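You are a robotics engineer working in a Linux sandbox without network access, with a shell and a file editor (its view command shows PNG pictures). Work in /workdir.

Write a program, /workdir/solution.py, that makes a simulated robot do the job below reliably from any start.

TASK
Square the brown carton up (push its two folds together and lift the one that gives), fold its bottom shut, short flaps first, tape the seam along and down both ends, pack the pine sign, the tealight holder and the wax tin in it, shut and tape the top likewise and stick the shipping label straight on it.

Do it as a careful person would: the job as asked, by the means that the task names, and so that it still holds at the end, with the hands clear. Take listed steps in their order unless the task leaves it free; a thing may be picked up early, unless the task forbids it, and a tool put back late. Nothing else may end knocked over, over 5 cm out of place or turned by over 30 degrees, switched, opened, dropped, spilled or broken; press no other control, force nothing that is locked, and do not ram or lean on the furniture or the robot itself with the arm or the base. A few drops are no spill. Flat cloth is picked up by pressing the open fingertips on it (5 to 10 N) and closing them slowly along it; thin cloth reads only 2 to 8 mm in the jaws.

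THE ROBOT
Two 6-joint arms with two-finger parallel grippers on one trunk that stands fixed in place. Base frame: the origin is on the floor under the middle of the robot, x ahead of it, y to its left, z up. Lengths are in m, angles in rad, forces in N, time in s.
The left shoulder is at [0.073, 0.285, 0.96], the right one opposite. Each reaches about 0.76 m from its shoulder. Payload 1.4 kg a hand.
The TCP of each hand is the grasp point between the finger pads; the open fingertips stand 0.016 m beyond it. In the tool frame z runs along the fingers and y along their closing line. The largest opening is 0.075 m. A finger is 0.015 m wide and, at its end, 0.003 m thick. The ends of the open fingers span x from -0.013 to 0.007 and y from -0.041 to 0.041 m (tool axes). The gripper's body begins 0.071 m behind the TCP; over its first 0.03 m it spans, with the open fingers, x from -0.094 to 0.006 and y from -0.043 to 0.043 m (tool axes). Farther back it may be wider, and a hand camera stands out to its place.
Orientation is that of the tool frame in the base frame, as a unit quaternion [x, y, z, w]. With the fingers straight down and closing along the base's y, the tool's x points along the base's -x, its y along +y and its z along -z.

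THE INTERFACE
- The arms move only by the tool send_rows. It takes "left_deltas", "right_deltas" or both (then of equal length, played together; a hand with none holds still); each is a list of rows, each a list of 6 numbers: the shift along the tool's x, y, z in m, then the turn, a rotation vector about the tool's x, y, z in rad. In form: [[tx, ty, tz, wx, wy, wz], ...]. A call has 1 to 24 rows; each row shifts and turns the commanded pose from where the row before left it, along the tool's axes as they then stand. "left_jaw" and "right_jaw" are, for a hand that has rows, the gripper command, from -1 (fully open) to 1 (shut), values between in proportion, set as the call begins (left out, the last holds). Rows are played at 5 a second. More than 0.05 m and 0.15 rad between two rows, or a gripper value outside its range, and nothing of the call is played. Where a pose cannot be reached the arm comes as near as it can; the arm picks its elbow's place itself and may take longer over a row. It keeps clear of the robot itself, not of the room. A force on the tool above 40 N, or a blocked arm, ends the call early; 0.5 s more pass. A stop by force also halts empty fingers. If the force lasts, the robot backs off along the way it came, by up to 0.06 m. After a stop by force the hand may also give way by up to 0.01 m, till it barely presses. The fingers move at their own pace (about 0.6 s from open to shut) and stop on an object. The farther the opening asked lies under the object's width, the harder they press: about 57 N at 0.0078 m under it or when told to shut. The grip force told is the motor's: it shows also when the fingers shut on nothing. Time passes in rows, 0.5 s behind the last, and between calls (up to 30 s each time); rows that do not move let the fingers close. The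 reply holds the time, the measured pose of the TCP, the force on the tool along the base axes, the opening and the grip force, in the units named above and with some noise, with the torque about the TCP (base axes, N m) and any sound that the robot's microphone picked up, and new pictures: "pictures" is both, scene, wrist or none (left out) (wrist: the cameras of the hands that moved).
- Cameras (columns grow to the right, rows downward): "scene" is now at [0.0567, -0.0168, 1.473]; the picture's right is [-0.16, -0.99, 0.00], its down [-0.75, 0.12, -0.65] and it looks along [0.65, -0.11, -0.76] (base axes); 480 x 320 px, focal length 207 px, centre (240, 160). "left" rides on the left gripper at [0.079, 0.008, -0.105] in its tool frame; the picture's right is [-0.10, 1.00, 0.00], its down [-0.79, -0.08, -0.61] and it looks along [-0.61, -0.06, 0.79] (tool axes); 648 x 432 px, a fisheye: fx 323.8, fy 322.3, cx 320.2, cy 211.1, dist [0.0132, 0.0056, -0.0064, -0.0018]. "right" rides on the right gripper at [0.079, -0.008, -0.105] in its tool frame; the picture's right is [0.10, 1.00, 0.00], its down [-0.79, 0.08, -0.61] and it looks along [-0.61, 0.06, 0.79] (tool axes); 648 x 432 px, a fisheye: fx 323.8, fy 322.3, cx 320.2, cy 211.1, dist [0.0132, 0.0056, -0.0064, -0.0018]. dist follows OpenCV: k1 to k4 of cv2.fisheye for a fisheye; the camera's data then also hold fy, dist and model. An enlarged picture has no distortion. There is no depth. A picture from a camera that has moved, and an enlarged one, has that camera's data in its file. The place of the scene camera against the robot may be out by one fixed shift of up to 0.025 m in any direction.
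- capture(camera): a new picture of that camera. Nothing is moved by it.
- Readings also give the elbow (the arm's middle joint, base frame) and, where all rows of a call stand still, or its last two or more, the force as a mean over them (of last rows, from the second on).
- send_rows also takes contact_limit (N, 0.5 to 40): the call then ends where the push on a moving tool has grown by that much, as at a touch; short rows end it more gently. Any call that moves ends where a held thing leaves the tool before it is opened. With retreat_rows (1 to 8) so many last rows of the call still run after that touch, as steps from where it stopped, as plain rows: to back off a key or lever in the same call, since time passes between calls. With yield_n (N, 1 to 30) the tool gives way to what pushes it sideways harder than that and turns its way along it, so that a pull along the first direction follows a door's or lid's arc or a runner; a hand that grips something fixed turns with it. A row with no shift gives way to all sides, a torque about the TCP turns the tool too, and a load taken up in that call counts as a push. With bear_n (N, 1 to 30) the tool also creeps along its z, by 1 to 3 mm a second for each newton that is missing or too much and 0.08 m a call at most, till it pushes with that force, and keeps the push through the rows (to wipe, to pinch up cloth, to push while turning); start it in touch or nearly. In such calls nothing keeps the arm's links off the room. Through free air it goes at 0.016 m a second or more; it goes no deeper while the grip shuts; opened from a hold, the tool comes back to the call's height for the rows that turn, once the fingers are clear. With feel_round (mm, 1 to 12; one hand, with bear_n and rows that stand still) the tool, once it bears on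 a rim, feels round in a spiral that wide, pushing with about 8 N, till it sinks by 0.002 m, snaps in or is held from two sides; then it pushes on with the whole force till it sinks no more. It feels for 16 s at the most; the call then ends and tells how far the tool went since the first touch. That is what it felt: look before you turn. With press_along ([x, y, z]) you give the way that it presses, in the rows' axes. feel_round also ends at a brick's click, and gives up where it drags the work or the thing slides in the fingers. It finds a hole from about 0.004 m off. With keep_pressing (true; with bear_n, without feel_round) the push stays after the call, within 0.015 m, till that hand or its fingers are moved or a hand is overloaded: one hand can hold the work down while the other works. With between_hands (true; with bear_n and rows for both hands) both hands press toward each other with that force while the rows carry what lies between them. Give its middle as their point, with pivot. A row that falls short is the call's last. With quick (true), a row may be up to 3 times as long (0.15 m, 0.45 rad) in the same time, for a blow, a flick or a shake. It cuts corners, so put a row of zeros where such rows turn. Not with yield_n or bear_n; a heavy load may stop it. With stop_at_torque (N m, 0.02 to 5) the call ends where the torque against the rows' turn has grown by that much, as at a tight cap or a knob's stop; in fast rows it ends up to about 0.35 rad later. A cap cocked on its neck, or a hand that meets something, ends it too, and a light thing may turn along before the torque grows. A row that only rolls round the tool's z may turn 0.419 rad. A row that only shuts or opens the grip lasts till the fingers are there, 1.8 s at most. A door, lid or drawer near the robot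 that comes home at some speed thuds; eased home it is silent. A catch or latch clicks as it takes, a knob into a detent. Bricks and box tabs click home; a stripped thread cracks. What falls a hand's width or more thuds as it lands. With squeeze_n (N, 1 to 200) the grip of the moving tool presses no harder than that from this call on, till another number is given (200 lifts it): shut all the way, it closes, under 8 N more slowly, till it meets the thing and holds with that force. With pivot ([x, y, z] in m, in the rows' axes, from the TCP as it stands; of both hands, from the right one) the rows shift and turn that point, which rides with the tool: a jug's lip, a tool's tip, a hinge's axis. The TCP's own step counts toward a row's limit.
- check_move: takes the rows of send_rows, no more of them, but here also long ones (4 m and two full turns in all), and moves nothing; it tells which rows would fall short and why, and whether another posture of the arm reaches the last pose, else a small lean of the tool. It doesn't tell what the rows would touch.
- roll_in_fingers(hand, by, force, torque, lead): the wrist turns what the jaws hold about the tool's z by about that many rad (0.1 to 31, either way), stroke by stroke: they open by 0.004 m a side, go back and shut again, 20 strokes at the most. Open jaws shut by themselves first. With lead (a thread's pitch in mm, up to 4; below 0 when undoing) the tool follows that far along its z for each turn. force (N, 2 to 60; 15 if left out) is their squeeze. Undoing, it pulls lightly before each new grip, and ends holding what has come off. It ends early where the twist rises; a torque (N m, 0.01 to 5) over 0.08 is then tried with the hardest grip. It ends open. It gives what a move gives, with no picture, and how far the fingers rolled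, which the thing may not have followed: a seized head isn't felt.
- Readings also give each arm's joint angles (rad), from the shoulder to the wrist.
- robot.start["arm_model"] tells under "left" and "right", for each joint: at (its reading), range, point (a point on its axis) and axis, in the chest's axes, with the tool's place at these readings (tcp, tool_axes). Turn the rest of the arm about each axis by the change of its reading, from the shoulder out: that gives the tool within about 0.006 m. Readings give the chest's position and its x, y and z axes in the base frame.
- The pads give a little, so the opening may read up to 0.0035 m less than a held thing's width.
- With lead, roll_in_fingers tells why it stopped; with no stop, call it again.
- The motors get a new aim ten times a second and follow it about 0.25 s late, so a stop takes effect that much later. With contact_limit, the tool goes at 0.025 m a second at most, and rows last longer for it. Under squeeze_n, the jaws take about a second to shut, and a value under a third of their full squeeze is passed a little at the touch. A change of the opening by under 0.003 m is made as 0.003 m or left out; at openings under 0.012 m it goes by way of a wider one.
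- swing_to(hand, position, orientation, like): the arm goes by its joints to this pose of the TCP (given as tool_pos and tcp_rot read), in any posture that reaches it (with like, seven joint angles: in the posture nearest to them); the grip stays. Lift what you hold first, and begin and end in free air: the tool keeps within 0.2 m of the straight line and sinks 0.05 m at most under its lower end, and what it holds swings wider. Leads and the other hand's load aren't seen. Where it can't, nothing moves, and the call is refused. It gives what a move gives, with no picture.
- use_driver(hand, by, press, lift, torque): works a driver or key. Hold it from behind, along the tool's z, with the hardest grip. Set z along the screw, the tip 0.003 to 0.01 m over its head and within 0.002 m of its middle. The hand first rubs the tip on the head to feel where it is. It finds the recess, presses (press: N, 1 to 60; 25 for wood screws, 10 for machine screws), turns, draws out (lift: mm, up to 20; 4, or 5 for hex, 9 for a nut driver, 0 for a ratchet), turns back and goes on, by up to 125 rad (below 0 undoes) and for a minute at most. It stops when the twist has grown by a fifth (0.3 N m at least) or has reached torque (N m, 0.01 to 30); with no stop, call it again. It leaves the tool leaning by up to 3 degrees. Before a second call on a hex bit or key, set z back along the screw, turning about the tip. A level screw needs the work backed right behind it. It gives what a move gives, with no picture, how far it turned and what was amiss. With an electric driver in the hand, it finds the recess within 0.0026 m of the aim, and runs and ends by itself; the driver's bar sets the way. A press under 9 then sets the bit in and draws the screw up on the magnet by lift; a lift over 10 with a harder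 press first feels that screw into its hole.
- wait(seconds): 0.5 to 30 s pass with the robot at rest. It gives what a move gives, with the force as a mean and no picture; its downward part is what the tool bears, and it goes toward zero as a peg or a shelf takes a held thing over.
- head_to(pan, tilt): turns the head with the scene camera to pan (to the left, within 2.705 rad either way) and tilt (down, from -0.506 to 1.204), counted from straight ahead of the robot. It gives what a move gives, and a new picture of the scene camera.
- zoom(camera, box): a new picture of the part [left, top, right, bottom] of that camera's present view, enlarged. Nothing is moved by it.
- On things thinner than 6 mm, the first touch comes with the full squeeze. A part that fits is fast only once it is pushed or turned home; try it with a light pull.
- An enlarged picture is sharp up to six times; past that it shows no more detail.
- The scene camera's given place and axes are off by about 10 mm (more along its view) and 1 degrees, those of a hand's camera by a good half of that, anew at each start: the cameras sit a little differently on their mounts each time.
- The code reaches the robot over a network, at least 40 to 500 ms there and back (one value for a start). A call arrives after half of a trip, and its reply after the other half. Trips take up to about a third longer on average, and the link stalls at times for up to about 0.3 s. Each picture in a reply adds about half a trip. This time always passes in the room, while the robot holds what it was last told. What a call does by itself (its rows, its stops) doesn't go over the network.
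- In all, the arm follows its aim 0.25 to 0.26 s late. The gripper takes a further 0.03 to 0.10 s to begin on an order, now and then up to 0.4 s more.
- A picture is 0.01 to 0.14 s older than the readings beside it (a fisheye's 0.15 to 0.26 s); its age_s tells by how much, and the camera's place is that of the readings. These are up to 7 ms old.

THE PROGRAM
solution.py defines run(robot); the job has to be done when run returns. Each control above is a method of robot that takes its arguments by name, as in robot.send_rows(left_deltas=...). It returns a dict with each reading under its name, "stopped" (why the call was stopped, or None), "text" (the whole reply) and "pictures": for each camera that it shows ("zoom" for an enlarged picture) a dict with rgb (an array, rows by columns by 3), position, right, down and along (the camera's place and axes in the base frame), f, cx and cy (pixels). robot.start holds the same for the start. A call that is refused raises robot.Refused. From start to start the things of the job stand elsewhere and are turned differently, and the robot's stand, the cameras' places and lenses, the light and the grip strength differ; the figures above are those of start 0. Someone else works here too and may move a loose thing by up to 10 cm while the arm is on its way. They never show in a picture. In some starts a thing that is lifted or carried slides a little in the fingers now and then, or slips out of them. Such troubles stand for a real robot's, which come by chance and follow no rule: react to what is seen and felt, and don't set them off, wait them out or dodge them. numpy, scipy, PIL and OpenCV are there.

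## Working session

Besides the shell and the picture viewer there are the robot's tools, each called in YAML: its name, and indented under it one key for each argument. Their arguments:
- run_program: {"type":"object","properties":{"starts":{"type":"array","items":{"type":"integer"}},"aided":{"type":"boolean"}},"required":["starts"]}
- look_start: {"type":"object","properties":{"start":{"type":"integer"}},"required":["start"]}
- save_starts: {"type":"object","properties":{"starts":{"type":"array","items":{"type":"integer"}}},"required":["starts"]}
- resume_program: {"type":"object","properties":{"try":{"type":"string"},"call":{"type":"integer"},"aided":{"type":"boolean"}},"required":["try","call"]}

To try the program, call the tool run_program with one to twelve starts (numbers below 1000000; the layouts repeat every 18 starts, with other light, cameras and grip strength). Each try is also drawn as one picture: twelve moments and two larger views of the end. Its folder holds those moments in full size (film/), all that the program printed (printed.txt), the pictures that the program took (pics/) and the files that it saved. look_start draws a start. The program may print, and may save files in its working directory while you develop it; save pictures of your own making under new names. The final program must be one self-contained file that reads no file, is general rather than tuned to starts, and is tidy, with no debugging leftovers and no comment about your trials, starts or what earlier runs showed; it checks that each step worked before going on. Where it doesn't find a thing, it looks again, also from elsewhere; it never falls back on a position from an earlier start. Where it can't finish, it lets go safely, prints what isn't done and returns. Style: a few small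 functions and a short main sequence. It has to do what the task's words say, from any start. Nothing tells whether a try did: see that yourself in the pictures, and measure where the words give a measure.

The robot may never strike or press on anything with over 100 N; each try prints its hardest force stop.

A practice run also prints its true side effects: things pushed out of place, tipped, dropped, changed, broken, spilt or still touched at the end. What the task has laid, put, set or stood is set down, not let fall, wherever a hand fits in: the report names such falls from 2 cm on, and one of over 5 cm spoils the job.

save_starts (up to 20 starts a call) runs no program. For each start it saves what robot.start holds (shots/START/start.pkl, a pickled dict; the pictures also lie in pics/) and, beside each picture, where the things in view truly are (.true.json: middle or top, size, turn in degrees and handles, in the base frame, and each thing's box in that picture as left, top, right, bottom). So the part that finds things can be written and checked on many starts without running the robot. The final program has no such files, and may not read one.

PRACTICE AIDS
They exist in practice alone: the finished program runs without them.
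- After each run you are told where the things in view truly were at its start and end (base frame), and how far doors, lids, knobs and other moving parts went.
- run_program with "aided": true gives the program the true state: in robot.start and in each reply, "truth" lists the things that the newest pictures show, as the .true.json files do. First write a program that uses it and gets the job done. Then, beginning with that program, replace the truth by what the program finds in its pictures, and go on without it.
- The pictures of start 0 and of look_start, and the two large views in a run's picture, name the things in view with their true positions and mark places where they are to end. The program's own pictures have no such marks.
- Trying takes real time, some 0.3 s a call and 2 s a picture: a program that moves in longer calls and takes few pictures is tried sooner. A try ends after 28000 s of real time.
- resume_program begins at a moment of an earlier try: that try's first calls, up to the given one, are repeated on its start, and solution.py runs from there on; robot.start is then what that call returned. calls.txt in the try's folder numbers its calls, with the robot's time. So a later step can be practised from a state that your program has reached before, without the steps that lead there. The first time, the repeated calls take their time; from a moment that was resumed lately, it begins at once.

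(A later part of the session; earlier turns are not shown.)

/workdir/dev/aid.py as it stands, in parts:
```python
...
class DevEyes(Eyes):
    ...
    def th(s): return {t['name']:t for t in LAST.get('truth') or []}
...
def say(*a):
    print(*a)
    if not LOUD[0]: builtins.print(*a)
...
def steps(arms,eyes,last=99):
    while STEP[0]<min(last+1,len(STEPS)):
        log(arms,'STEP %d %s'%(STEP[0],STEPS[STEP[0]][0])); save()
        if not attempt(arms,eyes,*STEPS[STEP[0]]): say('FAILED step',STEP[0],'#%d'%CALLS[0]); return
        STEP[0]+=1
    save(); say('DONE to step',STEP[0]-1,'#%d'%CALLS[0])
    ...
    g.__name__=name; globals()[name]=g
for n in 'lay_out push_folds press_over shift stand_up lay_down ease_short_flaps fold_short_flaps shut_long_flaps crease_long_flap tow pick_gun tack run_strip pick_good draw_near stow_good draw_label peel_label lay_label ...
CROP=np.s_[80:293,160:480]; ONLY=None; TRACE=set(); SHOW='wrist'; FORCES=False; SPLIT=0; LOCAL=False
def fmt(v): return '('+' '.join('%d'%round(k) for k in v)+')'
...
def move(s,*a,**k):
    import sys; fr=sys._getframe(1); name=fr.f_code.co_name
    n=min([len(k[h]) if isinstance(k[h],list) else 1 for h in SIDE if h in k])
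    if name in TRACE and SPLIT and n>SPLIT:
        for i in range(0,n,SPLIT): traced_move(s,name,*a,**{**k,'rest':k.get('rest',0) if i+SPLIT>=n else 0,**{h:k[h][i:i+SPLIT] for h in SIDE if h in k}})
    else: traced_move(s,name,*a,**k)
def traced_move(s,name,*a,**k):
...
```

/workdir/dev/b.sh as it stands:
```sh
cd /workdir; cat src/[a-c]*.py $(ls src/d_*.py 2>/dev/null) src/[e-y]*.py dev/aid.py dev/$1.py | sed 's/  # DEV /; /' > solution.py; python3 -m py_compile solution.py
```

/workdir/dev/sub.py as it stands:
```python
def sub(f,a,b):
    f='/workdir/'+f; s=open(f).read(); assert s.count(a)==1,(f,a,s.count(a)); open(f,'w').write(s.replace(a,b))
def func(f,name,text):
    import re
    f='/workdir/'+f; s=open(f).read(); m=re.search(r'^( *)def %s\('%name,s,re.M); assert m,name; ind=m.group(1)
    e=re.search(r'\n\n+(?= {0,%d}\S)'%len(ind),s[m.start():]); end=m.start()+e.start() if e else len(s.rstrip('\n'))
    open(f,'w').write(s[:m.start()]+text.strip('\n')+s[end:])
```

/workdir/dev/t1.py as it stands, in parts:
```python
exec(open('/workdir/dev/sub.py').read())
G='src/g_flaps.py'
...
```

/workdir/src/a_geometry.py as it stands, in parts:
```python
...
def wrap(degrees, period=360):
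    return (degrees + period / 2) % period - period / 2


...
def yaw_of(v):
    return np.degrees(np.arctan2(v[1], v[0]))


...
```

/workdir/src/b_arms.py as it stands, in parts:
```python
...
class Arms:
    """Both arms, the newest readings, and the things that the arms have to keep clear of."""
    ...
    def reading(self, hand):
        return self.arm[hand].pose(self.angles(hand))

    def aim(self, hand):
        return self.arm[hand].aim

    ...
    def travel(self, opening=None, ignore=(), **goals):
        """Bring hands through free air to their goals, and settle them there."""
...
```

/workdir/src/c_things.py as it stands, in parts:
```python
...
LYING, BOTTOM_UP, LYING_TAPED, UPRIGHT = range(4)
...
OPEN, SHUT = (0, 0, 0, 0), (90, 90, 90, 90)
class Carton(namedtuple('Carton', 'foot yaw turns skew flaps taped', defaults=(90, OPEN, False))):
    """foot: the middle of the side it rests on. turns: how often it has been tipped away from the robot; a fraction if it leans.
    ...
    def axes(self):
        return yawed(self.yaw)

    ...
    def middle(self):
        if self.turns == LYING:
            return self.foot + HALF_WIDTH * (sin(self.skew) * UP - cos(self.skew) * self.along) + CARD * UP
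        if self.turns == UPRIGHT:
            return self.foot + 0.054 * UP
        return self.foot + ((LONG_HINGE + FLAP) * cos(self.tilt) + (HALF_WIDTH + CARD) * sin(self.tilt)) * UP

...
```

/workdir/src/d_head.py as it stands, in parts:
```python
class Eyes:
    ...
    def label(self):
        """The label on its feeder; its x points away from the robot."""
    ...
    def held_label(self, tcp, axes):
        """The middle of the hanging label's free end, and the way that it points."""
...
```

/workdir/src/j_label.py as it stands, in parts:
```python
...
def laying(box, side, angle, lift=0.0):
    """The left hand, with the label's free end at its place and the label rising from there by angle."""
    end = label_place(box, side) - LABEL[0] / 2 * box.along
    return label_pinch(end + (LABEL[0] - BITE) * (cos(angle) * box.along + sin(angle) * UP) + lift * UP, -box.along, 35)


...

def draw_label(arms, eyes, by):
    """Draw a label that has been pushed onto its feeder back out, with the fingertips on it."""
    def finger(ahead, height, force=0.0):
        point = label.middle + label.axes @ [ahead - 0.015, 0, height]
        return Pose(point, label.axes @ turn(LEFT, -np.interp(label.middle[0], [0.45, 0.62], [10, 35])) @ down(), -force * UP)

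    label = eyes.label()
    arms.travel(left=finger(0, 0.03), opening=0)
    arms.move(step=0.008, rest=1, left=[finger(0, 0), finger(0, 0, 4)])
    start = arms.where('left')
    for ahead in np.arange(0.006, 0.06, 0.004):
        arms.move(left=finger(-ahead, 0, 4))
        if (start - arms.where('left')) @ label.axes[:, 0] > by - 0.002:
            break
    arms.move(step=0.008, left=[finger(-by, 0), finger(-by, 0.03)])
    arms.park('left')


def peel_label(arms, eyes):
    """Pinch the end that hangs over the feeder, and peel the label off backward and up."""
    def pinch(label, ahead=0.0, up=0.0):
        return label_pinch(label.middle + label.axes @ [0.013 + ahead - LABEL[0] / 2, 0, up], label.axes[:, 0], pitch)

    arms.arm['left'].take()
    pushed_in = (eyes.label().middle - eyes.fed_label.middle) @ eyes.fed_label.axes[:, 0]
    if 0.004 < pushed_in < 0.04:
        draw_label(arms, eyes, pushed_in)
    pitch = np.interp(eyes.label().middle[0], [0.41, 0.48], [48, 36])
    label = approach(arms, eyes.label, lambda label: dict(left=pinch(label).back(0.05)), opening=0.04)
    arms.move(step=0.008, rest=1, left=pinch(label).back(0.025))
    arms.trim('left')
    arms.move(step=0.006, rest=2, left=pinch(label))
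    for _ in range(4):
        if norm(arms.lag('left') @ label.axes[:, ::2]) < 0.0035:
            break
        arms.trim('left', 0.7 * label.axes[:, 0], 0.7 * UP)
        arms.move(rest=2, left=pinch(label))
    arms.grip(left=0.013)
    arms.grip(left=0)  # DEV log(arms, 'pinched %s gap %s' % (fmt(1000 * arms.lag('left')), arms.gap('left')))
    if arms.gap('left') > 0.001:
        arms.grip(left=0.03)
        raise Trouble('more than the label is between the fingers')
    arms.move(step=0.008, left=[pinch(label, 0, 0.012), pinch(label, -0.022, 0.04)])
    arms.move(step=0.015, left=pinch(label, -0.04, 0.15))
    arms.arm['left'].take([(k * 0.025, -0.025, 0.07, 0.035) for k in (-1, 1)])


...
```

```bash
cd /workdir && python3 - <<'E'
exec(open('/workdir/dev/sub.py').read())
import re
s=open('src/j_label.py').read(); a=s.index('def draw_label'); b=s.index('def peel_label'); open('src/j_label.py','w').write(s[:a]+s[b:])
sub('src/j_label.py','''    pushed_in = (eyes.label().middle - eyes.fed_label.middle) @ eyes.fed_label.axes[:, 0]
    if 0.004 < pushed_in < 0.04:
        draw_label(arms, eyes, pushed_in)
    pitch = np.interp(eyes.label().middle[0], [0.41, 0.48], [48, 36])
''','''    pushed_in = (eyes.label().middle - eyes.fed_label.middle) @ eyes.fed_label.axes[:, 0]
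    depth = np.clip(0.017 - pushed_in, 0.002, 0.013) if pushed_in < 0.03 else 0.013
    pitch = np.interp(eyes.label().middle[0], [0.41, 0.48], [48, 36])
''')
sub('src/j_label.py','[0.013 + ahead','[depth + ahead')
sub('dev/aid.py','draw_label ','')
E
cat > dev/m2.py <<'E'
TRIES=3; TRACE={'peel_label'}; SHOW='wrist'; FORCES=False; SPLIT=0; LOCAL=False; CROP=np.s_[110:290,190:460]
_gr=Arms.grip
def grip(s,**k):
    traced_move(s,'peel_label',rest=4,opening=k,**{h:s.aim(h) for h in k})
Arms.grip=grip
def main(arms,eyes):
    steps(arms,eyes,0); peel_label(arms,eyes)
    box=Carton(eyes.site,-8,UPRIGHT,90,SHUT,True); arms.travel(left=laying(box,1,42,0.025)); arms.move(rest=3,left=arms.aim('left'))
    tcp,R=arms.reading('left'); end,yaw=eyes.held_label(tcp,R); t=eyes.th().get('shipping label')
    say('end',fmt(1000*(end-tcp)@R),'askew %.1f'%wrap(yaw-yaw_of(R[:,2])),t and fmt(1000*(t['centre']-tcp)@R),[l for l in open('log.txt') if 'pinched' in l])
E
sh dev/b.sh m2
```

```text
(no output)
```

run_program:
  starts: [11,17,14,4,13,33]
  aided: true

```text
start 11: the program ran to its end; ended at 204 s after 123 calls; force stops 0; side effects: order label is still touched; picture: runs/176_start11/film.png
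truly, at the start (base frame, m): pine sign middle [0.487, -0.344, 0.764], turned -94.0 degrees; brown carton inside top [0.356, 0.029, 0.818], turned -97.0 degrees; tealight holder middle [0.362, -0.38, 0.775], turned -100.0 degrees; wax tin middle [0.373, -0.283, 0.769], turned -96.0 degrees; shipping label middle [0.54, 0.426, 0.83], turned -86.0 degrees; brown carton left bottom flap middle [0.319, 0.064, 0.748], turned to 0.0 degrees (shut 90.0, open 0.0); brown carton front bottom flap middle [0.312, 0.035, 0.742], turned to 0.0 degrees (shut 90.0, open 0.0); brown carton left wall middle [0.404, 0.054, 0.748], turned to 2.0 degrees (shut 90.0, open 0.0); brown carton left top flap middle [0.488, 0.044, 0.748], turned to 0.0 degrees (shut 90.0, open 0.0); brown carton front top flap middle [0.488, 0.013, 0.742], turned to 0.0 degrees (shut 90.0, open 0.0); red work board middle [0.418, -0.336, 0.747], turned -96.0 degrees; red tape gun middle [0.479, 0.281, 0.784], turned 4.0 degrees; brown carton back bottom flap middle [0.294, -0.114, 0.751], turned to 0.0 degrees (shut 90.0, open 0.0); brown carton back wall middle [0.382, -0.125, 0.751], turned to 178.0 degrees (shut 90.0, open 0.0); brown carton right bottom flap middle [0.294, -0.145, 0.744], turned to -0.0 degrees (shut 90.0, open 0.0); black work board middle [0.481, 0.349, 0.747], turned -86.0 degrees
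truly, at the end (base frame, m): pine sign middle [0.487, -0.344, 0.764], turned -94.0 degrees; brown carton inside top [0.356, 0.029, 0.818], turned -97.0 degrees; tealight holder middle [0.362, -0.38, 0.775], turned -100.0 degrees; wax tin middle [0.373, -0.283, 0.769], turned -96.0 degrees; shipping label middle [0.403, 0.005, 0.898], turned 171.0 degrees; brown carton left wall middle [0.404, 0.054, 0.748], turned to 2.0 degrees (shut 90.0, open 0.0); brown carton left top flap middle [0.488, 0.044, 0.748], turned to 0.0 degrees (shut 90.0, open 0.0); brown carton front top flap middle [0.488, 0.013, 0.742], turned to 0.0 degrees (shut 90.0, open 0.0); brown carton back wall middle [0.382, -0.125, 0.751], turned to 178.0 degrees (shut 90.0, open 0.0); brown carton back top flap middle [0.47, -0.135, 0.751], turned to 0.0 degrees (shut 90.0, open 0.0); brown carton back bottom flap middle [0.294, -0.114, 0.751], turned to 0.0 degrees (shut 90.0, open 0.0); red tape gun middle [0.48, 0.282, 0.784], turned 4.0 degrees; brown carton right bottom flap middle [0.294, -0.145, 0.744], turned to -0.0 degrees (shut 90.0, open 0.0); carton leaflet middle [0.698, -0.03, 0.873], turned -90.0 degrees; red work board middle [0.418, -0.336, 0.747], turned -96.0 degrees; black work board middle [0.481, 0.35, 0.747], turned -86.0 degrees
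truly, parts that move: brown carton left bottom flap turns from 90 (shut) to 0 (open) degrees: 0 at the start, 0 to 0 on the way, 0 at the end; brown carton front bottom flap turns from 90 (shut) to 0 (open) degrees: 0 at the start, 0 to 0 on the way, 0 at the end; brown carton left wall turns from 90 (shut) to 0 (open) degrees: 2 at the start, 2 to 2 on the way, 2 at the end; brown carton left top flap turns from 90 (shut) to 0 (open) degrees: 0 at the start, 0 to 0 on the way, 0 at the end; brown carton front top flap turns from 90 (shut) to 0 (open) degrees: 0 at the start, 0 to 0 on the way, 0 at the end; brown carton back bottom flap turns from 90 (shut) to 0 (open) degrees: 0 at the start, 0 to 0 on the way, 0 at the end; brown carton back wall turns from 90 (shut) to 0 (open) degrees: 178 at the start, 178 to 178 on the way, 178 at the end; brown carton right bottom flap turns from 90 (shut) to 0 (open) degrees: -0 at the start, -0 to -0 on the way, -0 at the end
DONE to step 0 #102
end (6 12 118) askew 0.1 (1 11 66) [' 191 #115 pinched (-12 -5 -16) gap 0.0002\n']

start 17: the program ran to its end; ended at 238 s after 127 calls; force stops 0; side effects: order label is still touched; picture: runs/176_start17/film.png
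truly, at the start (base frame, m): pine sign middle [0.493, -0.445, 0.764], turned -91.0 degrees; brown carton inside top [0.297, 0.006, 0.818], turned -79.0 degrees; tealight holder middle [0.371, -0.49, 0.775], turned -97.0 degrees; wax tin middle [0.376, -0.392, 0.769], turned -93.0 degrees; shipping label middle [0.464, 0.365, 0.83], turned -91.0 degrees; brown carton left bottom flap middle [0.252, 0.028, 0.748], turned to 0.0 degrees (shut 90.0, open 0.0); brown carton front bottom flap middle [0.254, -0.002, 0.742], turned to 0.0 degrees (shut 90.0, open 0.0); brown carton left wall middle [0.335, 0.045, 0.748], turned to 2.0 degrees (shut 90.0, open 0.0); brown carton back bottom flap middle [0.283, -0.149, 0.751], turned to 0.0 degrees (shut 90.0, open 0.0); brown carton back wall middle [0.37, -0.132, 0.751], turned to 178.0 degrees (shut 90.0, open 0.0); brown carton left top flap middle [0.418, 0.061, 0.748], turned to 0.0 degrees (shut 90.0, open 0.0); brown carton front top flap middle [0.428, 0.032, 0.742], turned to 0.0 degrees (shut 90.0, open 0.0); brown carton back top flap middle [0.457, -0.115, 0.751], turned to 0.0 degrees (shut 90.0, open 0.0); red work board middle [0.424, -0.442, 0.747], turned -93.0 degrees; red tape gun middle [0.39, 0.226, 0.784], turned -1.0 degrees; carton leaflet middle [0.636, -0.088, 0.873], turned -88.0 degrees
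truly, at the end (base frame, m): pine sign middle [0.493, -0.445, 0.764], turned -91.0 degrees; tealight holder middle [0.371, -0.49, 0.775], turned -97.0 degrees; wax tin middle [0.376, -0.392, 0.769], turned -93.0 degrees; shipping label middle [0.404, -0.018, 0.899], turned 173.0 degrees; brown carton left top flap middle [0.418, 0.061, 0.748], turned to 0.0 degrees (shut 90.0, open 0.0); brown carton front top flap middle [0.428, 0.032, 0.742], turned to 0.0 degrees (shut 90.0, open 0.0); brown carton left wall middle [0.335, 0.045, 0.748], turned to 2.0 degrees (shut 90.0, open 0.0); brown carton back top flap middle [0.457, -0.115, 0.751], turned to 0.0 degrees (shut 90.0, open 0.0); brown carton back wall middle [0.37, -0.132, 0.751], turned to 178.0 degrees (shut 90.0, open 0.0); red tape gun middle [0.391, 0.226, 0.784], turned -1.0 degrees; brown carton right top flap middle [0.459, -0.145, 0.744], turned to -0.0 degrees (shut 90.0, open 0.0); carton leaflet middle [0.636, -0.088, 0.873], turned -88.0 degrees; brown carton right wall middle [0.376, -0.162, 0.744], turned to 2.0 degrees (shut 90.0, open 0.0); brown carton back bottom flap middle [0.283, -0.149, 0.751], turned to 0.0 degrees (shut 90.0, open 0.0); brown carton right bottom flap middle [0.292, -0.178, 0.744], turned to -0.0 degrees (shut 90.0, open 0.0); red work board middle [0.424, -0.442, 0.747], turned -93.0 degrees
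truly, parts that move: brown carton left bottom flap turns from 90 (shut) to 0 (open) degrees: 0 at the start, 0 to 0 on the way, 0 at the end; brown carton front bottom flap turns from 90 (shut) to 0 (open) degrees: 0 at the start, 0 to 0 on the way, 0 at the end; brown carton left wall turns from 90 (shut) to 0 (open) degrees: 2 at the start, 2 to 2 on the way, 2 at the end; brown carton back bottom flap turns from 90 (shut) to 0 (open) degrees: 0 at the start, 0 to 0 on the way, 0 at the end; brown carton back wall turns from 90 (shut) to 0 (open) degrees: 178 at the start, 178 to 178 on the way, 178 at the end; brown carton left top flap turns from 90 (shut) to 0 (open) degrees: 0 at the start, 0 to 0 on the way, 0 at the end; brown carton front top flap turns from 90 (shut) to 0 (open) degrees: 0 at the start, 0 to 0 on the way, 0 at the end; brown carton back top flap turns from 90 (shut) to 0 (open) degrees: 0 at the start, 0 to 0 on the way, 0 at the end
DONE to step 0 #106
end (6 14 114) askew 1.3 (1 8 68) [' 223 #119 pinched (-12 -6 -17) gap 0.0\n']

start 14: the program ran to its end; ended at 239 s after 137 calls; force stops 0; side effects: order label is still touched; picture: runs/176_start14/film.png
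truly, at the start (base frame, m): pine sign middle [0.267, -0.421, 0.764], turned 57.0 degrees; brown carton inside top [0.285, -0.005, 0.818], turned -90.0 degrees; tealight holder middle [0.394, -0.45, 0.775], turned 51.0 degrees; wax tin middle [0.337, -0.53, 0.769], turned 55.0 degrees; shipping label middle [0.405, 0.357, 0.83], turned -90.0 degrees; brown carton left bottom flap middle [0.245, 0.025, 0.748], turned to 0.0 degrees (shut 90.0, open 0.0); brown carton left wall middle [0.33, 0.025, 0.748], turned to 2.0 degrees (shut 90.0, open 0.0); brown carton front bottom flap middle [0.241, -0.005, 0.742], turned to 0.0 degrees (shut 90.0, open 0.0); brown carton left top flap middle [0.415, 0.025, 0.748], turned to 0.0 degrees (shut 90.0, open 0.0); brown carton front top flap middle [0.419, -0.005, 0.742], turned to 0.0 degrees (shut 90.0, open 0.0); brown carton right bottom flap middle [0.245, -0.185, 0.744], turned to -0.0 degrees (shut 90.0, open 0.0); brown carton back bottom flap middle [0.241, -0.155, 0.751], turned to 0.0 degrees (shut 90.0, open 0.0); red tape gun middle [0.333, 0.217, 0.784], turned 0.0 degrees; brown carton back wall middle [0.33, -0.155, 0.751], turned to 178.0 degrees (shut 90.0, open 0.0); red work board middle [0.324, -0.462, 0.747], turned 55.0 degrees; brown carton back top flap middle [0.419, -0.155, 0.751], turned to 0.0 degrees (shut 90.0, open 0.0)
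truly, at the end (base frame, m): pine sign middle [0.267, -0.421, 0.764], turned 57.0 degrees; tealight holder middle [0.394, -0.45, 0.775], turned 51.0 degrees; wax tin middle [0.337, -0.53, 0.769], turned 55.0 degrees; shipping label middle [0.373, -0.029, 0.907], turned 172.0 degrees; brown carton left top flap middle [0.415, 0.025, 0.748], turned to 0.0 degrees (shut 90.0, open 0.0); brown carton left wall middle [0.33, 0.025, 0.748], turned to 2.0 degrees (shut 90.0, open 0.0); brown carton front top flap middle [0.419, -0.005, 0.742], turned to 0.0 degrees (shut 90.0, open 0.0); brown carton left bottom flap middle [0.245, 0.025, 0.748], turned to 0.0 degrees (shut 90.0, open 0.0); brown carton front bottom flap middle [0.241, -0.005, 0.742], turned to 0.0 degrees (shut 90.0, open 0.0); brown carton back top flap middle [0.419, -0.155, 0.751], turned to 0.0 degrees (shut 90.0, open 0.0); brown carton back wall middle [0.33, -0.155, 0.751], turned to 178.0 degrees (shut 90.0, open 0.0); carton leaflet middle [0.598, -0.08, 0.873], turned -90.0 degrees; red tape gun middle [0.333, 0.217, 0.784], turned 0.0 degrees; red work board middle [0.324, -0.462, 0.747], turned 55.0 degrees; brown carton right top flap middle [0.415, -0.185, 0.744], turned to -0.0 degrees (shut 90.0, open 0.0); brown carton right wall middle [0.33, -0.185, 0.744], turned to 2.0 degrees (shut 90.0, open 0.0)
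truly, parts that move: brown carton left bottom flap turns from 90 (shut) to 0 (open) degrees: 0 at the start, 0 to 0 on the way, 0 at the end; brown carton left wall turns from 90 (shut) to 0 (open) degrees: 2 at the start, 2 to 2 on the way, 2 at the end; brown carton front bottom flap turns from 90 (shut) to 0 (open) degrees: 0 at the start, 0 to 0 on the way, 0 at the end; brown carton left top flap turns from 90 (shut) to 0 (open) degrees: 0 at the start, 0 to 0 on the way, 0 at the end; brown carton front top flap turns from 90 (shut) to 0 (open) degrees: 0 at the start, 0 to 0 on the way, 0 at the end; brown carton right bottom flap turns from 90 (shut) to 0 (open) degrees: -0 at the start, -0 to -0 on the way, -0 at the end; brown carton back bottom flap turns from 90 (shut) to 0 (open) degrees: 0 at the start, 0 to 0 on the way, 0 at the end; brown carton back wall turns from 90 (shut) to 0 (open) degrees: 178 at the start, 178 to 178 on the way, 178 at the end
DONE to step 0 #108
end (4 18 106) askew -0.2 (3 8 55) [' 225 #129 pinched (-11 -8 -13) gap 0.0003\n']

start 4: the program ran to its end; ended at 236 s after 125 calls; force stops 0; side effects: order label is still touched; picture: runs/176_start4/film.png
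truly, at the start (base frame, m): pine sign middle [0.517, -0.491, 0.764], turned -33.0 degrees; brown carton inside top [0.453, -0.12, 0.818], turned -94.0 degrees; tealight holder middle [0.49, -0.618, 0.775], turned -39.0 degrees; wax tin middle [0.409, -0.562, 0.769], turned -35.0 degrees; shipping label middle [0.588, 0.34, 0.83], turned -95.0 degrees; brown carton left bottom flap middle [0.415, -0.087, 0.748], turned to 0.0 degrees (shut 90.0, open 0.0); brown carton front bottom flap middle [0.409, -0.117, 0.742], turned to 0.0 degrees (shut 90.0, open 0.0); brown carton left wall middle [0.499, -0.093, 0.748], turned to 2.0 degrees (shut 90.0, open 0.0); brown carton back bottom flap middle [0.399, -0.266, 0.751], turned to 0.0 degrees (shut 90.0, open 0.0); red work board middle [0.477, -0.548, 0.747], turned -35.0 degrees; brown carton right bottom flap middle [0.4, -0.297, 0.744], turned to -0.0 degrees (shut 90.0, open 0.0); brown carton left top flap middle [0.584, -0.099, 0.748], turned to 0.0 degrees (shut 90.0, open 0.0); brown carton back wall middle [0.487, -0.272, 0.751], turned to 178.0 degrees (shut 90.0, open 0.0); red tape gun middle [0.504, 0.207, 0.784], turned -5.0 degrees; black work board middle [0.516, 0.274, 0.747], turned -95.0 degrees
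truly, at the end (base frame, m): brown carton middle [0.497, -0.123, 0.742], turned -94.0 degrees; pine sign middle [0.517, -0.491, 0.764], turned -33.0 degrees; brown carton inside top [0.453, -0.12, 0.818], turned -94.0 degrees; tealight holder middle [0.49, -0.618, 0.775], turned -39.0 degrees; wax tin middle [0.409, -0.562, 0.769], turned -35.0 degrees; shipping label middle [0.462, -0.04, 0.898], turned 171.0 degrees; brown carton left wall middle [0.499, -0.093, 0.748], turned to 2.0 degrees (shut 90.0, open 0.0); brown carton left bottom flap middle [0.415, -0.087, 0.748], turned to 0.0 degrees (shut 90.0, open 0.0); brown carton front bottom flap middle [0.409, -0.117, 0.742], turned to 0.0 degrees (shut 90.0, open 0.0); brown carton left top flap middle [0.584, -0.099, 0.748], turned to 0.0 degrees (shut 90.0, open 0.0); red tape gun middle [0.504, 0.207, 0.784], turned -5.0 degrees; brown carton front top flap middle [0.586, -0.129, 0.742], turned to 0.0 degrees (shut 90.0, open 0.0); carton leaflet middle [0.745, -0.124, 0.873], turned -92.0 degrees; black work board middle [0.517, 0.274, 0.747], turned -95.0 degrees; brown carton back wall middle [0.487, -0.272, 0.751], turned to 178.0 degrees (shut 90.0, open 0.0); brown carton back bottom flap middle [0.399, -0.266, 0.751], turned to 0.0 degrees (shut 90.0, open 0.0)
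truly, parts that move: brown carton left bottom flap turns from 90 (shut) to 0 (open) degrees: 0 at the start, 0 to 0 on the way, 0 at the end; brown carton front bottom flap turns from 90 (shut) to 0 (open) degrees: 0 at the start, 0 to 0 on the way, 0 at the end; brown carton left wall turns from 90 (shut) to 0 (open) degrees: 2 at the start, 2 to 2 on the way, 2 at the end; brown carton back bottom flap turns from 90 (shut) to 0 (open) degrees: 0 at the start, 0 to 0 on the way, 0 at the end; brown carton right bottom flap turns from 90 (shut) to 0 (open) degrees: -0 at the start, -0 to -0 on the way, -0 at the end; brown carton left top flap turns from 90 (shut) to 0 (open) degrees: 0 at the start, 0 to 0 on the way, 0 at the end; brown carton back wall turns from 90 (shut) to 0 (open) degrees: 178 at the start, 178 to 178 on the way, 178 at the end; brown carton front top flap turns from 90 (shut) to 0 (open) degrees: 0 at the start, 0 to 0 on the way, 0 at the end
DONE to step 0 #104
end (7 14 116) askew -0.9 (2 16 61) [' 220 #117 pinched (-11 -2 -14) gap 0.0\n']

start 13: the program ran to its end; ended at 200 s after 124 calls; force stops 0; side effects: order label is still touched; picture: runs/176_start13/film.png
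truly, at the start (base frame, m): pine sign middle [0.571, -0.465, 0.764], turned -73.0 degrees; brown carton inside top [0.408, 0.0, 0.818], turned -80.0 degrees; tealight holder middle [0.469, -0.545, 0.775], turned -79.0 degrees; wax tin middle [0.443, -0.451, 0.769], turned -75.0 degrees; shipping label middle [0.629, 0.382, 0.83], turned -92.0 degrees; brown carton left bottom flap middle [0.363, 0.023, 0.748], turned to 0.0 degrees (shut 90.0, open 0.0); brown carton front bottom flap middle [0.365, -0.008, 0.742], turned to 0.0 degrees (shut 90.0, open 0.0); brown carton left wall middle [0.447, 0.037, 0.748], turned to 2.0 degrees (shut 90.0, open 0.0); brown carton back bottom flap middle [0.391, -0.155, 0.751], turned to 0.0 degrees (shut 90.0, open 0.0); brown carton back wall middle [0.478, -0.14, 0.751], turned to 178.0 degrees (shut 90.0, open 0.0); brown carton left top flap middle [0.531, 0.052, 0.748], turned to 0.0 degrees (shut 90.0, open 0.0); brown carton front top flap middle [0.54, 0.023, 0.742], turned to 0.0 degrees (shut 90.0, open 0.0); brown carton back top flap middle [0.566, -0.125, 0.751], turned to 0.0 degrees (shut 90.0, open 0.0); red tape gun middle [0.553, 0.245, 0.784], turned -2.0 degrees
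truly, at the end (base frame, m): brown carton middle [0.452, 0.008, 0.742], turned -80.0 degrees; pine sign middle [0.571, -0.465, 0.764], turned -73.0 degrees; brown carton inside top [0.408, 0.0, 0.818], turned -80.0 degrees; tealight holder middle [0.469, -0.545, 0.775], turned -79.0 degrees; wax tin middle [0.443, -0.451, 0.769], turned -75.0 degrees; shipping label middle [0.424, 0.012, 0.905], turned 172.0 degrees; brown carton left wall middle [0.447, 0.037, 0.748], turned to 2.0 degrees (shut 90.0, open 0.0); brown carton left bottom flap middle [0.363, 0.023, 0.748], turned to 0.0 degrees (shut 90.0, open 0.0); brown carton front bottom flap middle [0.365, -0.008, 0.742], turned to 0.0 degrees (shut 90.0, open 0.0); brown carton left top flap middle [0.531, 0.052, 0.748], turned to 0.0 degrees (shut 90.0, open 0.0); brown carton front top flap middle [0.54, 0.023, 0.742], turned to 0.0 degrees (shut 90.0, open 0.0); brown carton back wall middle [0.478, -0.14, 0.751], turned to 178.0 degrees (shut 90.0, open 0.0); brown carton back bottom flap middle [0.391, -0.155, 0.751], turned to 0.0 degrees (shut 90.0, open 0.0); red tape gun middle [0.554, 0.245, 0.784], turned -2.0 degrees; brown carton back top flap middle [0.566, -0.125, 0.751], turned to 0.0 degrees (shut 90.0, open 0.0); brown carton right wall middle [0.483, -0.17, 0.744], turned to 2.0 degrees (shut 90.0, open 0.0)
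truly, parts that move: brown carton left bottom flap turns from 90 (shut) to 0 (open) degrees: 0 at the start, 0 to 0 on the way, 0 at the end; brown carton front bottom flap turns from 90 (shut) to 0 (open) degrees: 0 at the start, 0 to 0 on the way, 0 at the end; brown carton left wall turns from 90 (shut) to 0 (open) degrees: 2 at the start, 2 to 2 on the way, 2 at the end; brown carton back bottom flap turns from 90 (shut) to 0 (open) degrees: 0 at the start, 0 to 0 on the way, 0 at the end; brown carton back wall turns from 90 (shut) to 0 (open) degrees: 178 at the start, 178 to 178 on the way, 178 at the end; brown carton left top flap turns from 90 (shut) to 0 (open) degrees: 0 at the start, 0 to 0 on the way, 0 at the end; brown carton front top flap turns from 90 (shut) to 0 (open) degrees: 0 at the start, 0 to 0 on the way, 0 at the end; brown carton back top flap turns from 90 (shut) to 0 (open) degrees: 0 at the start, 0 to 0 on the way, 0 at the end
DONE to step 0 #103
end (0 17 109) askew -1.1 (-6 14 56) [' 187 #116 pinched (-15 -5 -18) gap 0.0003\n']

start 33: the program ran to its end; ended at 238 s after 121 calls; force stops 1, the hardest at 40 N; side effects: order label is still touched; picture: runs/176_start33/film.png
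truly, at the start (base frame, m): pine sign middle [0.346, -0.431, 0.764], turned 2.0 degrees; brown carton inside top [0.26, -0.012, 0.818], turned -92.0 degrees; tealight holder middle [0.395, -0.552, 0.775], turned -4.0 degrees; wax tin middle [0.297, -0.551, 0.769], turned 0.0 degrees; shipping label middle [0.419, 0.342, 0.83], turned -89.0 degrees; brown carton left wall middle [0.306, 0.016, 0.748], turned to 2.0 degrees (shut 90.0, open 0.0); brown carton left bottom flap middle [0.221, 0.019, 0.748], turned to 0.0 degrees (shut 90.0, open 0.0); brown carton front bottom flap middle [0.216, -0.01, 0.742], turned to 0.0 degrees (shut 90.0, open 0.0); brown carton left top flap middle [0.391, 0.013, 0.748], turned to 0.0 degrees (shut 90.0, open 0.0); brown carton front top flap middle [0.394, -0.017, 0.742], turned to 0.0 degrees (shut 90.0, open 0.0); brown carton right wall middle [0.298, -0.194, 0.744], turned to 2.0 degrees (shut 90.0, open 0.0); brown carton right bottom flap middle [0.213, -0.191, 0.744], turned to -0.0 degrees (shut 90.0, open 0.0); brown carton back wall middle [0.299, -0.164, 0.751], turned to 178.0 degrees (shut 90.0, open 0.0); red tape gun middle [0.351, 0.2, 0.784], turned 1.0 degrees; brown carton back bottom flap middle [0.211, -0.16, 0.751], turned to 0.0 degrees (shut 90.0, open 0.0); red work board middle [0.345, -0.501, 0.747], turned 0.0 degrees
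truly, at the end (base frame, m): pine sign middle [0.346, -0.431, 0.764], turned 2.0 degrees; tealight holder middle [0.395, -0.552, 0.775], turned -4.0 degrees; wax tin middle [0.297, -0.551, 0.769], turned 0.0 degrees; shipping label middle [0.435, 0.345, 0.843], turned -88.0 degrees; label feeder middle [0.446, 0.342, 0.792], turned -89.0 degrees; black work board middle [0.357, 0.268, 0.747], turned -89.0 degrees; red tape gun middle [0.352, 0.2, 0.784], turned 1.0 degrees; red work board middle [0.345, -0.501, 0.747], turned 0.0 degrees; brown carton right bottom flap middle [0.213, -0.191, 0.744], turned to -0.0 degrees (shut 90.0, open 0.0); brown carton right wall middle [0.298, -0.194, 0.744], turned to 2.0 degrees (shut 90.0, open 0.0); brown carton back bottom flap middle [0.211, -0.16, 0.751], turned to 0.0 degrees (shut 90.0, open 0.0); brown carton back wall middle [0.299, -0.164, 0.751], turned to 178.0 degrees (shut 90.0, open 0.0); brown carton right top flap middle [0.383, -0.197, 0.744], turned to -0.0 degrees (shut 90.0, open 0.0); brown carton back top flap middle [0.388, -0.167, 0.751], turned to 0.0 degrees (shut 90.0, open 0.0)
truly, parts that move: brown carton left wall turns from 90 (shut) to 0 (open) degrees: 2 at the start, 2 to 2 on the way, 2 at the end; brown carton left bottom flap turns from 90 (shut) to 0 (open) degrees: 0 at the start, 0 to 0 on the way, 0 at the end; brown carton front bottom flap turns from 90 (shut) to 0 (open) degrees: 0 at the start, 0 to 0 on the way, 0 at the end; brown carton left top flap turns from 90 (shut) to 0 (open) degrees: 0 at the start, 0 to 0 on the way, 0 at the end; brown carton front top flap turns from 90 (shut) to 0 (open) degrees: 0 at the start, 0 to 0 on the way, 0 at the end; brown carton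 right wall turns from 90 (shut) to 0 (open) degrees: 2 at the start, 2 to 2 on the way, 2 at the end; brown carton right bottom flap turns from 90 (shut) to 0 (open) degrees: -0 at the start, -0 to -0 on the way, -0 at the end; brown carton back wall turns from 90 (shut) to 0 (open) degrees: 178 at the start, 178 to 178 on the way, 178 at the end
DONE to step 0 #108
#120 TROUBLE the arm was stopped: stopped in row 1 (left hand): the force on the tool passed its limit at 40 N (the readings are from after the stop); the commanded pose is now the measured one
```

```bash
cd /workdir; cat src/j_label.py; cat dev/m2.py; ls runs | tail -12
```

```text
# ---------------------------------------------------------------- the label

BITE = 0.021


def label_pinch(point, way, pitch):
    """The jaws one above the other at the label's end; way is level and runs along the label."""
    return Pose(point, frame(cos(pitch) * way - sin(pitch) * UP, np.cross(way, UP)))


def label_place(box, side):
    """On one of the long flaps, beside the seam."""
    return box.top + 0.03 * side * box.across


def laying(box, side, angle, lift=0.0):
    """The left hand, with the label's free end at its place and the label rising from there by angle."""
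    end = label_place(box, side) - LABEL[0] / 2 * box.along
    return label_pinch(end + (LABEL[0] - BITE) * (cos(angle) * box.along + sin(angle) * UP) + lift * UP, -box.along, 35)


def laying_side(arms, box):
    """The flap on which the left hand can lay the label, and the room that it has there."""
    def room(side):
        return min(0.015, arms.room(['carton'], 0.012, left=[laying(box, side, *how) for how in ((42, 0.035), (25, 0), (8, 0))]))

    side, = best(room, (-1, 1))
    return side, room(side)


def peel_label(arms, eyes):
    """Pinch the end that hangs over the feeder, and peel the label off backward and up."""
    def pinch(label, ahead=0.0, up=0.0):
        return label_pinch(label.middle + label.axes @ [depth + ahead - LABEL[0] / 2, 0, up], label.axes[:, 0], pitch)

    arms.arm['left'].take()
    pushed_in = (eyes.label().middle - eyes.fed_label.middle) @ eyes.fed_label.axes[:, 0]
    depth = np.clip(0.017 - pushed_in, 0.002, 0.013) if pushed_in < 0.03 else 0.013
    pitch = np.interp(eyes.label().middle[0], [0.41, 0.48], [48, 36])
    label = approach(arms, eyes.label, lambda label: dict(left=pinch(label).back(0.05)), opening=0.04)
    arms.move(step=0.008, rest=1, left=pinch(label).back(0.025))
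    arms.trim('left')
    arms.move(step=0.006, rest=2, left=pinch(label))
    for _ in range(4):
        if norm(arms.lag('left') @ label.axes[:, ::2]) < 0.0035:
            break
        arms.trim('left', 0.7 * label.axes[:, 0], 0.7 * UP)
        arms.move(rest=2, left=pinch(label))
    arms.grip(left=0.013)
    arms.grip(left=0)  # DEV log(arms, 'pinched %s gap %s' % (fmt(1000 * arms.lag('left')), arms.gap('left')))
    if arms.gap('left') > 0.001:
        arms.grip(left=0.03)
        raise Trouble('more than the label is between the fingers')
    arms.move(step=0.008, left=[pinch(label, 0, 0.012), pinch(label, -0.022, 0.04)])
    arms.move(step=0.015, left=pinch(label, -0.04, 0.15))
    arms.arm['left'].take([(k * 0.025, -0.025, 0.07, 0.035) for k in (-1, 1)])


def lay_label(arms, eyes, side):
    """Line the hanging label up with the carton, touch down with its free end and lay it down from there."""
    held = box = approach(arms, eyes.carton_place, lambda box: dict(left=laying(box, side, 42, 0.04)))
    for _ in range(4):
        arms.move(step=0.01, rest=3, left=laying(held, side, 42, 0.025))
        end, yaw = eyes.held_label(*arms.reading('left'))
        off, askew = label_place(box, side) - LABEL[0] / 2 * box.along - end, wrap(box.yaw - 90 - yaw)  # DEV log(arms, 'off %s askew %.1f' % (off, askew))
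        if norm(off[:2]) < 0.006 and abs(askew) < 1.5:
            break
        turned = held._replace(yaw=held.yaw + askew)
        held = turned._replace(foot=held.foot + (off + laying(held, side, 90).point - laying(turned, side, 90).point) * [1, 1, 0])
    arms.arm['left'].take()
    arms.move(step=0.006, rest=1, left=laying(held, side, 42, 0.022 + off[2]))
    held = held._replace(foot=held.foot + box.along * (box.along @ (box.foot - held.foot)))
    arms.move(step=0.006, rest=2, left=[laying(held, side, angle) for angle in (30, 18, 8)])


def release_label(arms, box, side):
    """Hold the label down with the right fingers while the left ones let go."""
    def finger(*how):
        return on_seam('right', box, -0.035, 0.03 * side, *how)

    pinch = arms.aim('left')
    arms.travel(right=finger(0, 0.025), opening=0)
    arms.move(step=0.008, rest=1, right=[finger(), finger(8)])
    arms.grip(left=0.012)
    arms.move(step=0.006, left=[pinch.moved(0.03 * box.along + 0.003 * UP), pinch.moved(0.06 * box.along + 0.03 * UP)])
    arms.move(step=0.012, right=[finger(), finger(0, 0.03)])


def put_label(arms, eyes):
    """Turn the carton so that the label can be laid, and bring the label from its feeder, unless it is in the hand already."""
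    if eyes.label_waits():
        if laying_side(arms, eyes.carton())[1] < 0.012:
            slide(arms, eyes, eyes.site, -8)
            arms.park()
        peel_label(arms, eyes)
    eyes.label_side = laying_side(arms, eyes.box)[0]
    lay_label(arms, eyes, eyes.label_side)
    release_label(arms, eyes.box, eyes.label_side)


def rub_label(arms, eyes):
    """Stroke the label on while the left hand holds the carton, and see that it is straight."""
    def finger(along, *how):
        return on_seam('right', box, along, 0.03 * eyes.label_side, *how)

    def holder(*how):
        return on_seam('left', box, 0.085, -0.02 * eyes.label_side, *how)

    box = eyes.carton()
    arms.travel(left=holder(0, 0.03), right=finger(-0.04, 0, 0.03), opening=0)
    arms.move(step=0.008, rest=1, left=[holder(), holder(13)])
    for opening in (0, 0.048, 0.024):
        arms.move(opening=opening, right=finger(-0.04, 0, 0.02))
        box = eyes.carton()
        arms.reach(right=finger(0.05, 0, 0.014))
        arms.move(step=0.008, rest=1, right=[finger(0.05), finger(0.05, 7)])
        arms.move(step=0.015, rest=1, right=finger(-0.058, 7))
        arms.move(step=0.012, right=[finger(-0.055), finger(-0.05, 0, 0.02)])
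    arms.withdraw(*SIDE)
    arms.park()
    expect(abs(eyes.stuck_label(label_place(eyes.carton(), eyes.label_side))) < 8, 'the label is not straight')
TRIES=3; TRACE={'peel_label'}; SHOW='wrist'; FORCES=False; SPLIT=0; LOCAL=False; CROP=np.s_[110:290,190:460]
_gr=Arms.grip
def grip(s,**k):
    traced_move(s,'peel_label',rest=4,opening=k,**{h:s.aim(h) for h in k})
Arms.grip=grip
def main(arms,eyes):
    steps(arms,eyes,0); peel_label(arms,eyes)
    box=Carton(eyes.site,-8,UPRIGHT,90,SHUT,True); arms.travel(left=laying(box,1,42,0.025)); arms.move(rest=3,left=arms.aim('left'))
    tcp,R=arms.reading('left'); end,yaw=eyes.held_label(tcp,R); t=eyes.th().get('shipping label')
    say('end',fmt(1000*(end-tcp)@R),'askew %.1f'%wrap(yaw-yaw_of(R[:,2])),t and fmt(1000*(t['centre']-tcp)@R),[l for l in open('log.txt') if 'pinched' in l])
173_start11
173_start14
173_start17
173_start7
174_start11
175_start17
176_start11
176_start13
176_start14
176_start17
176_start33
176_start4
```

```bash
cd /workdir; cat dev/l.sh; tail -40 runs/176_start33/log.txt | cut -c1-260
```

```text
# l.sh run start from-pattern [n]
f=/workdir/runs/$1_start$2/log.txt; echo "== $2"; sed -n "/$3/,\$p" $f | grep -v "^level\|gun err\|tips\| span \|^Trouble" | sed 's/np.float64//g; s/the commanded pose.*//' | cut -c1-170 | awk '{k=$0; sub(/^ *[0-9]+ #[0-9]+ /,"",k); if(k!=p) print; p=k}' | head -${4:-40}
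   0 #0 STEP 0 finding the things
   6 #8 BOX 0 (0.309 -0.020) y-2 a2
   6 #13 BOX 0 (0.309 -0.023) y-2 a2 TRUE 0 (0.305 -0.014) y-2 a2
gauge 23 1.25 [[-0.9, -0.7, 0.3, -1.0, 3.2, -0.1], [-0.0, 0.2, -0.2, -0.8, -1.3, 3.1]] [[1.0, -14.0, 7.0], [0.0, -6.0, 12.0]]
 213 #104 BOX 0 (0.310 -0.014) y-2 a2 ?
DONE to step 0 #108
 213 #108 > peel_label
label [0.42  0.346 2.085]
label [0.42  0.346 2.052]
label [0.42  0.346 2.044]
label [0.42  0.346 1.91 ]
 228 #115  .peel_ L(0 -1 1) T 0 (0.305 -0.014) y-2 a2
 231 #117  .peel_ L(0 0 -2) T 0 (0.305 -0.014) y-2 a2
 233 #119  .peel_ L(0 0 -1) T 0 (0.305 -0.014) y-2 a2
#120 TROUBLE the arm was stopped: stopped in row 1 (left hand): the force on the tool passed its limit at 40 N (the readings are from after the stop); the commanded pose is now the measured one
```

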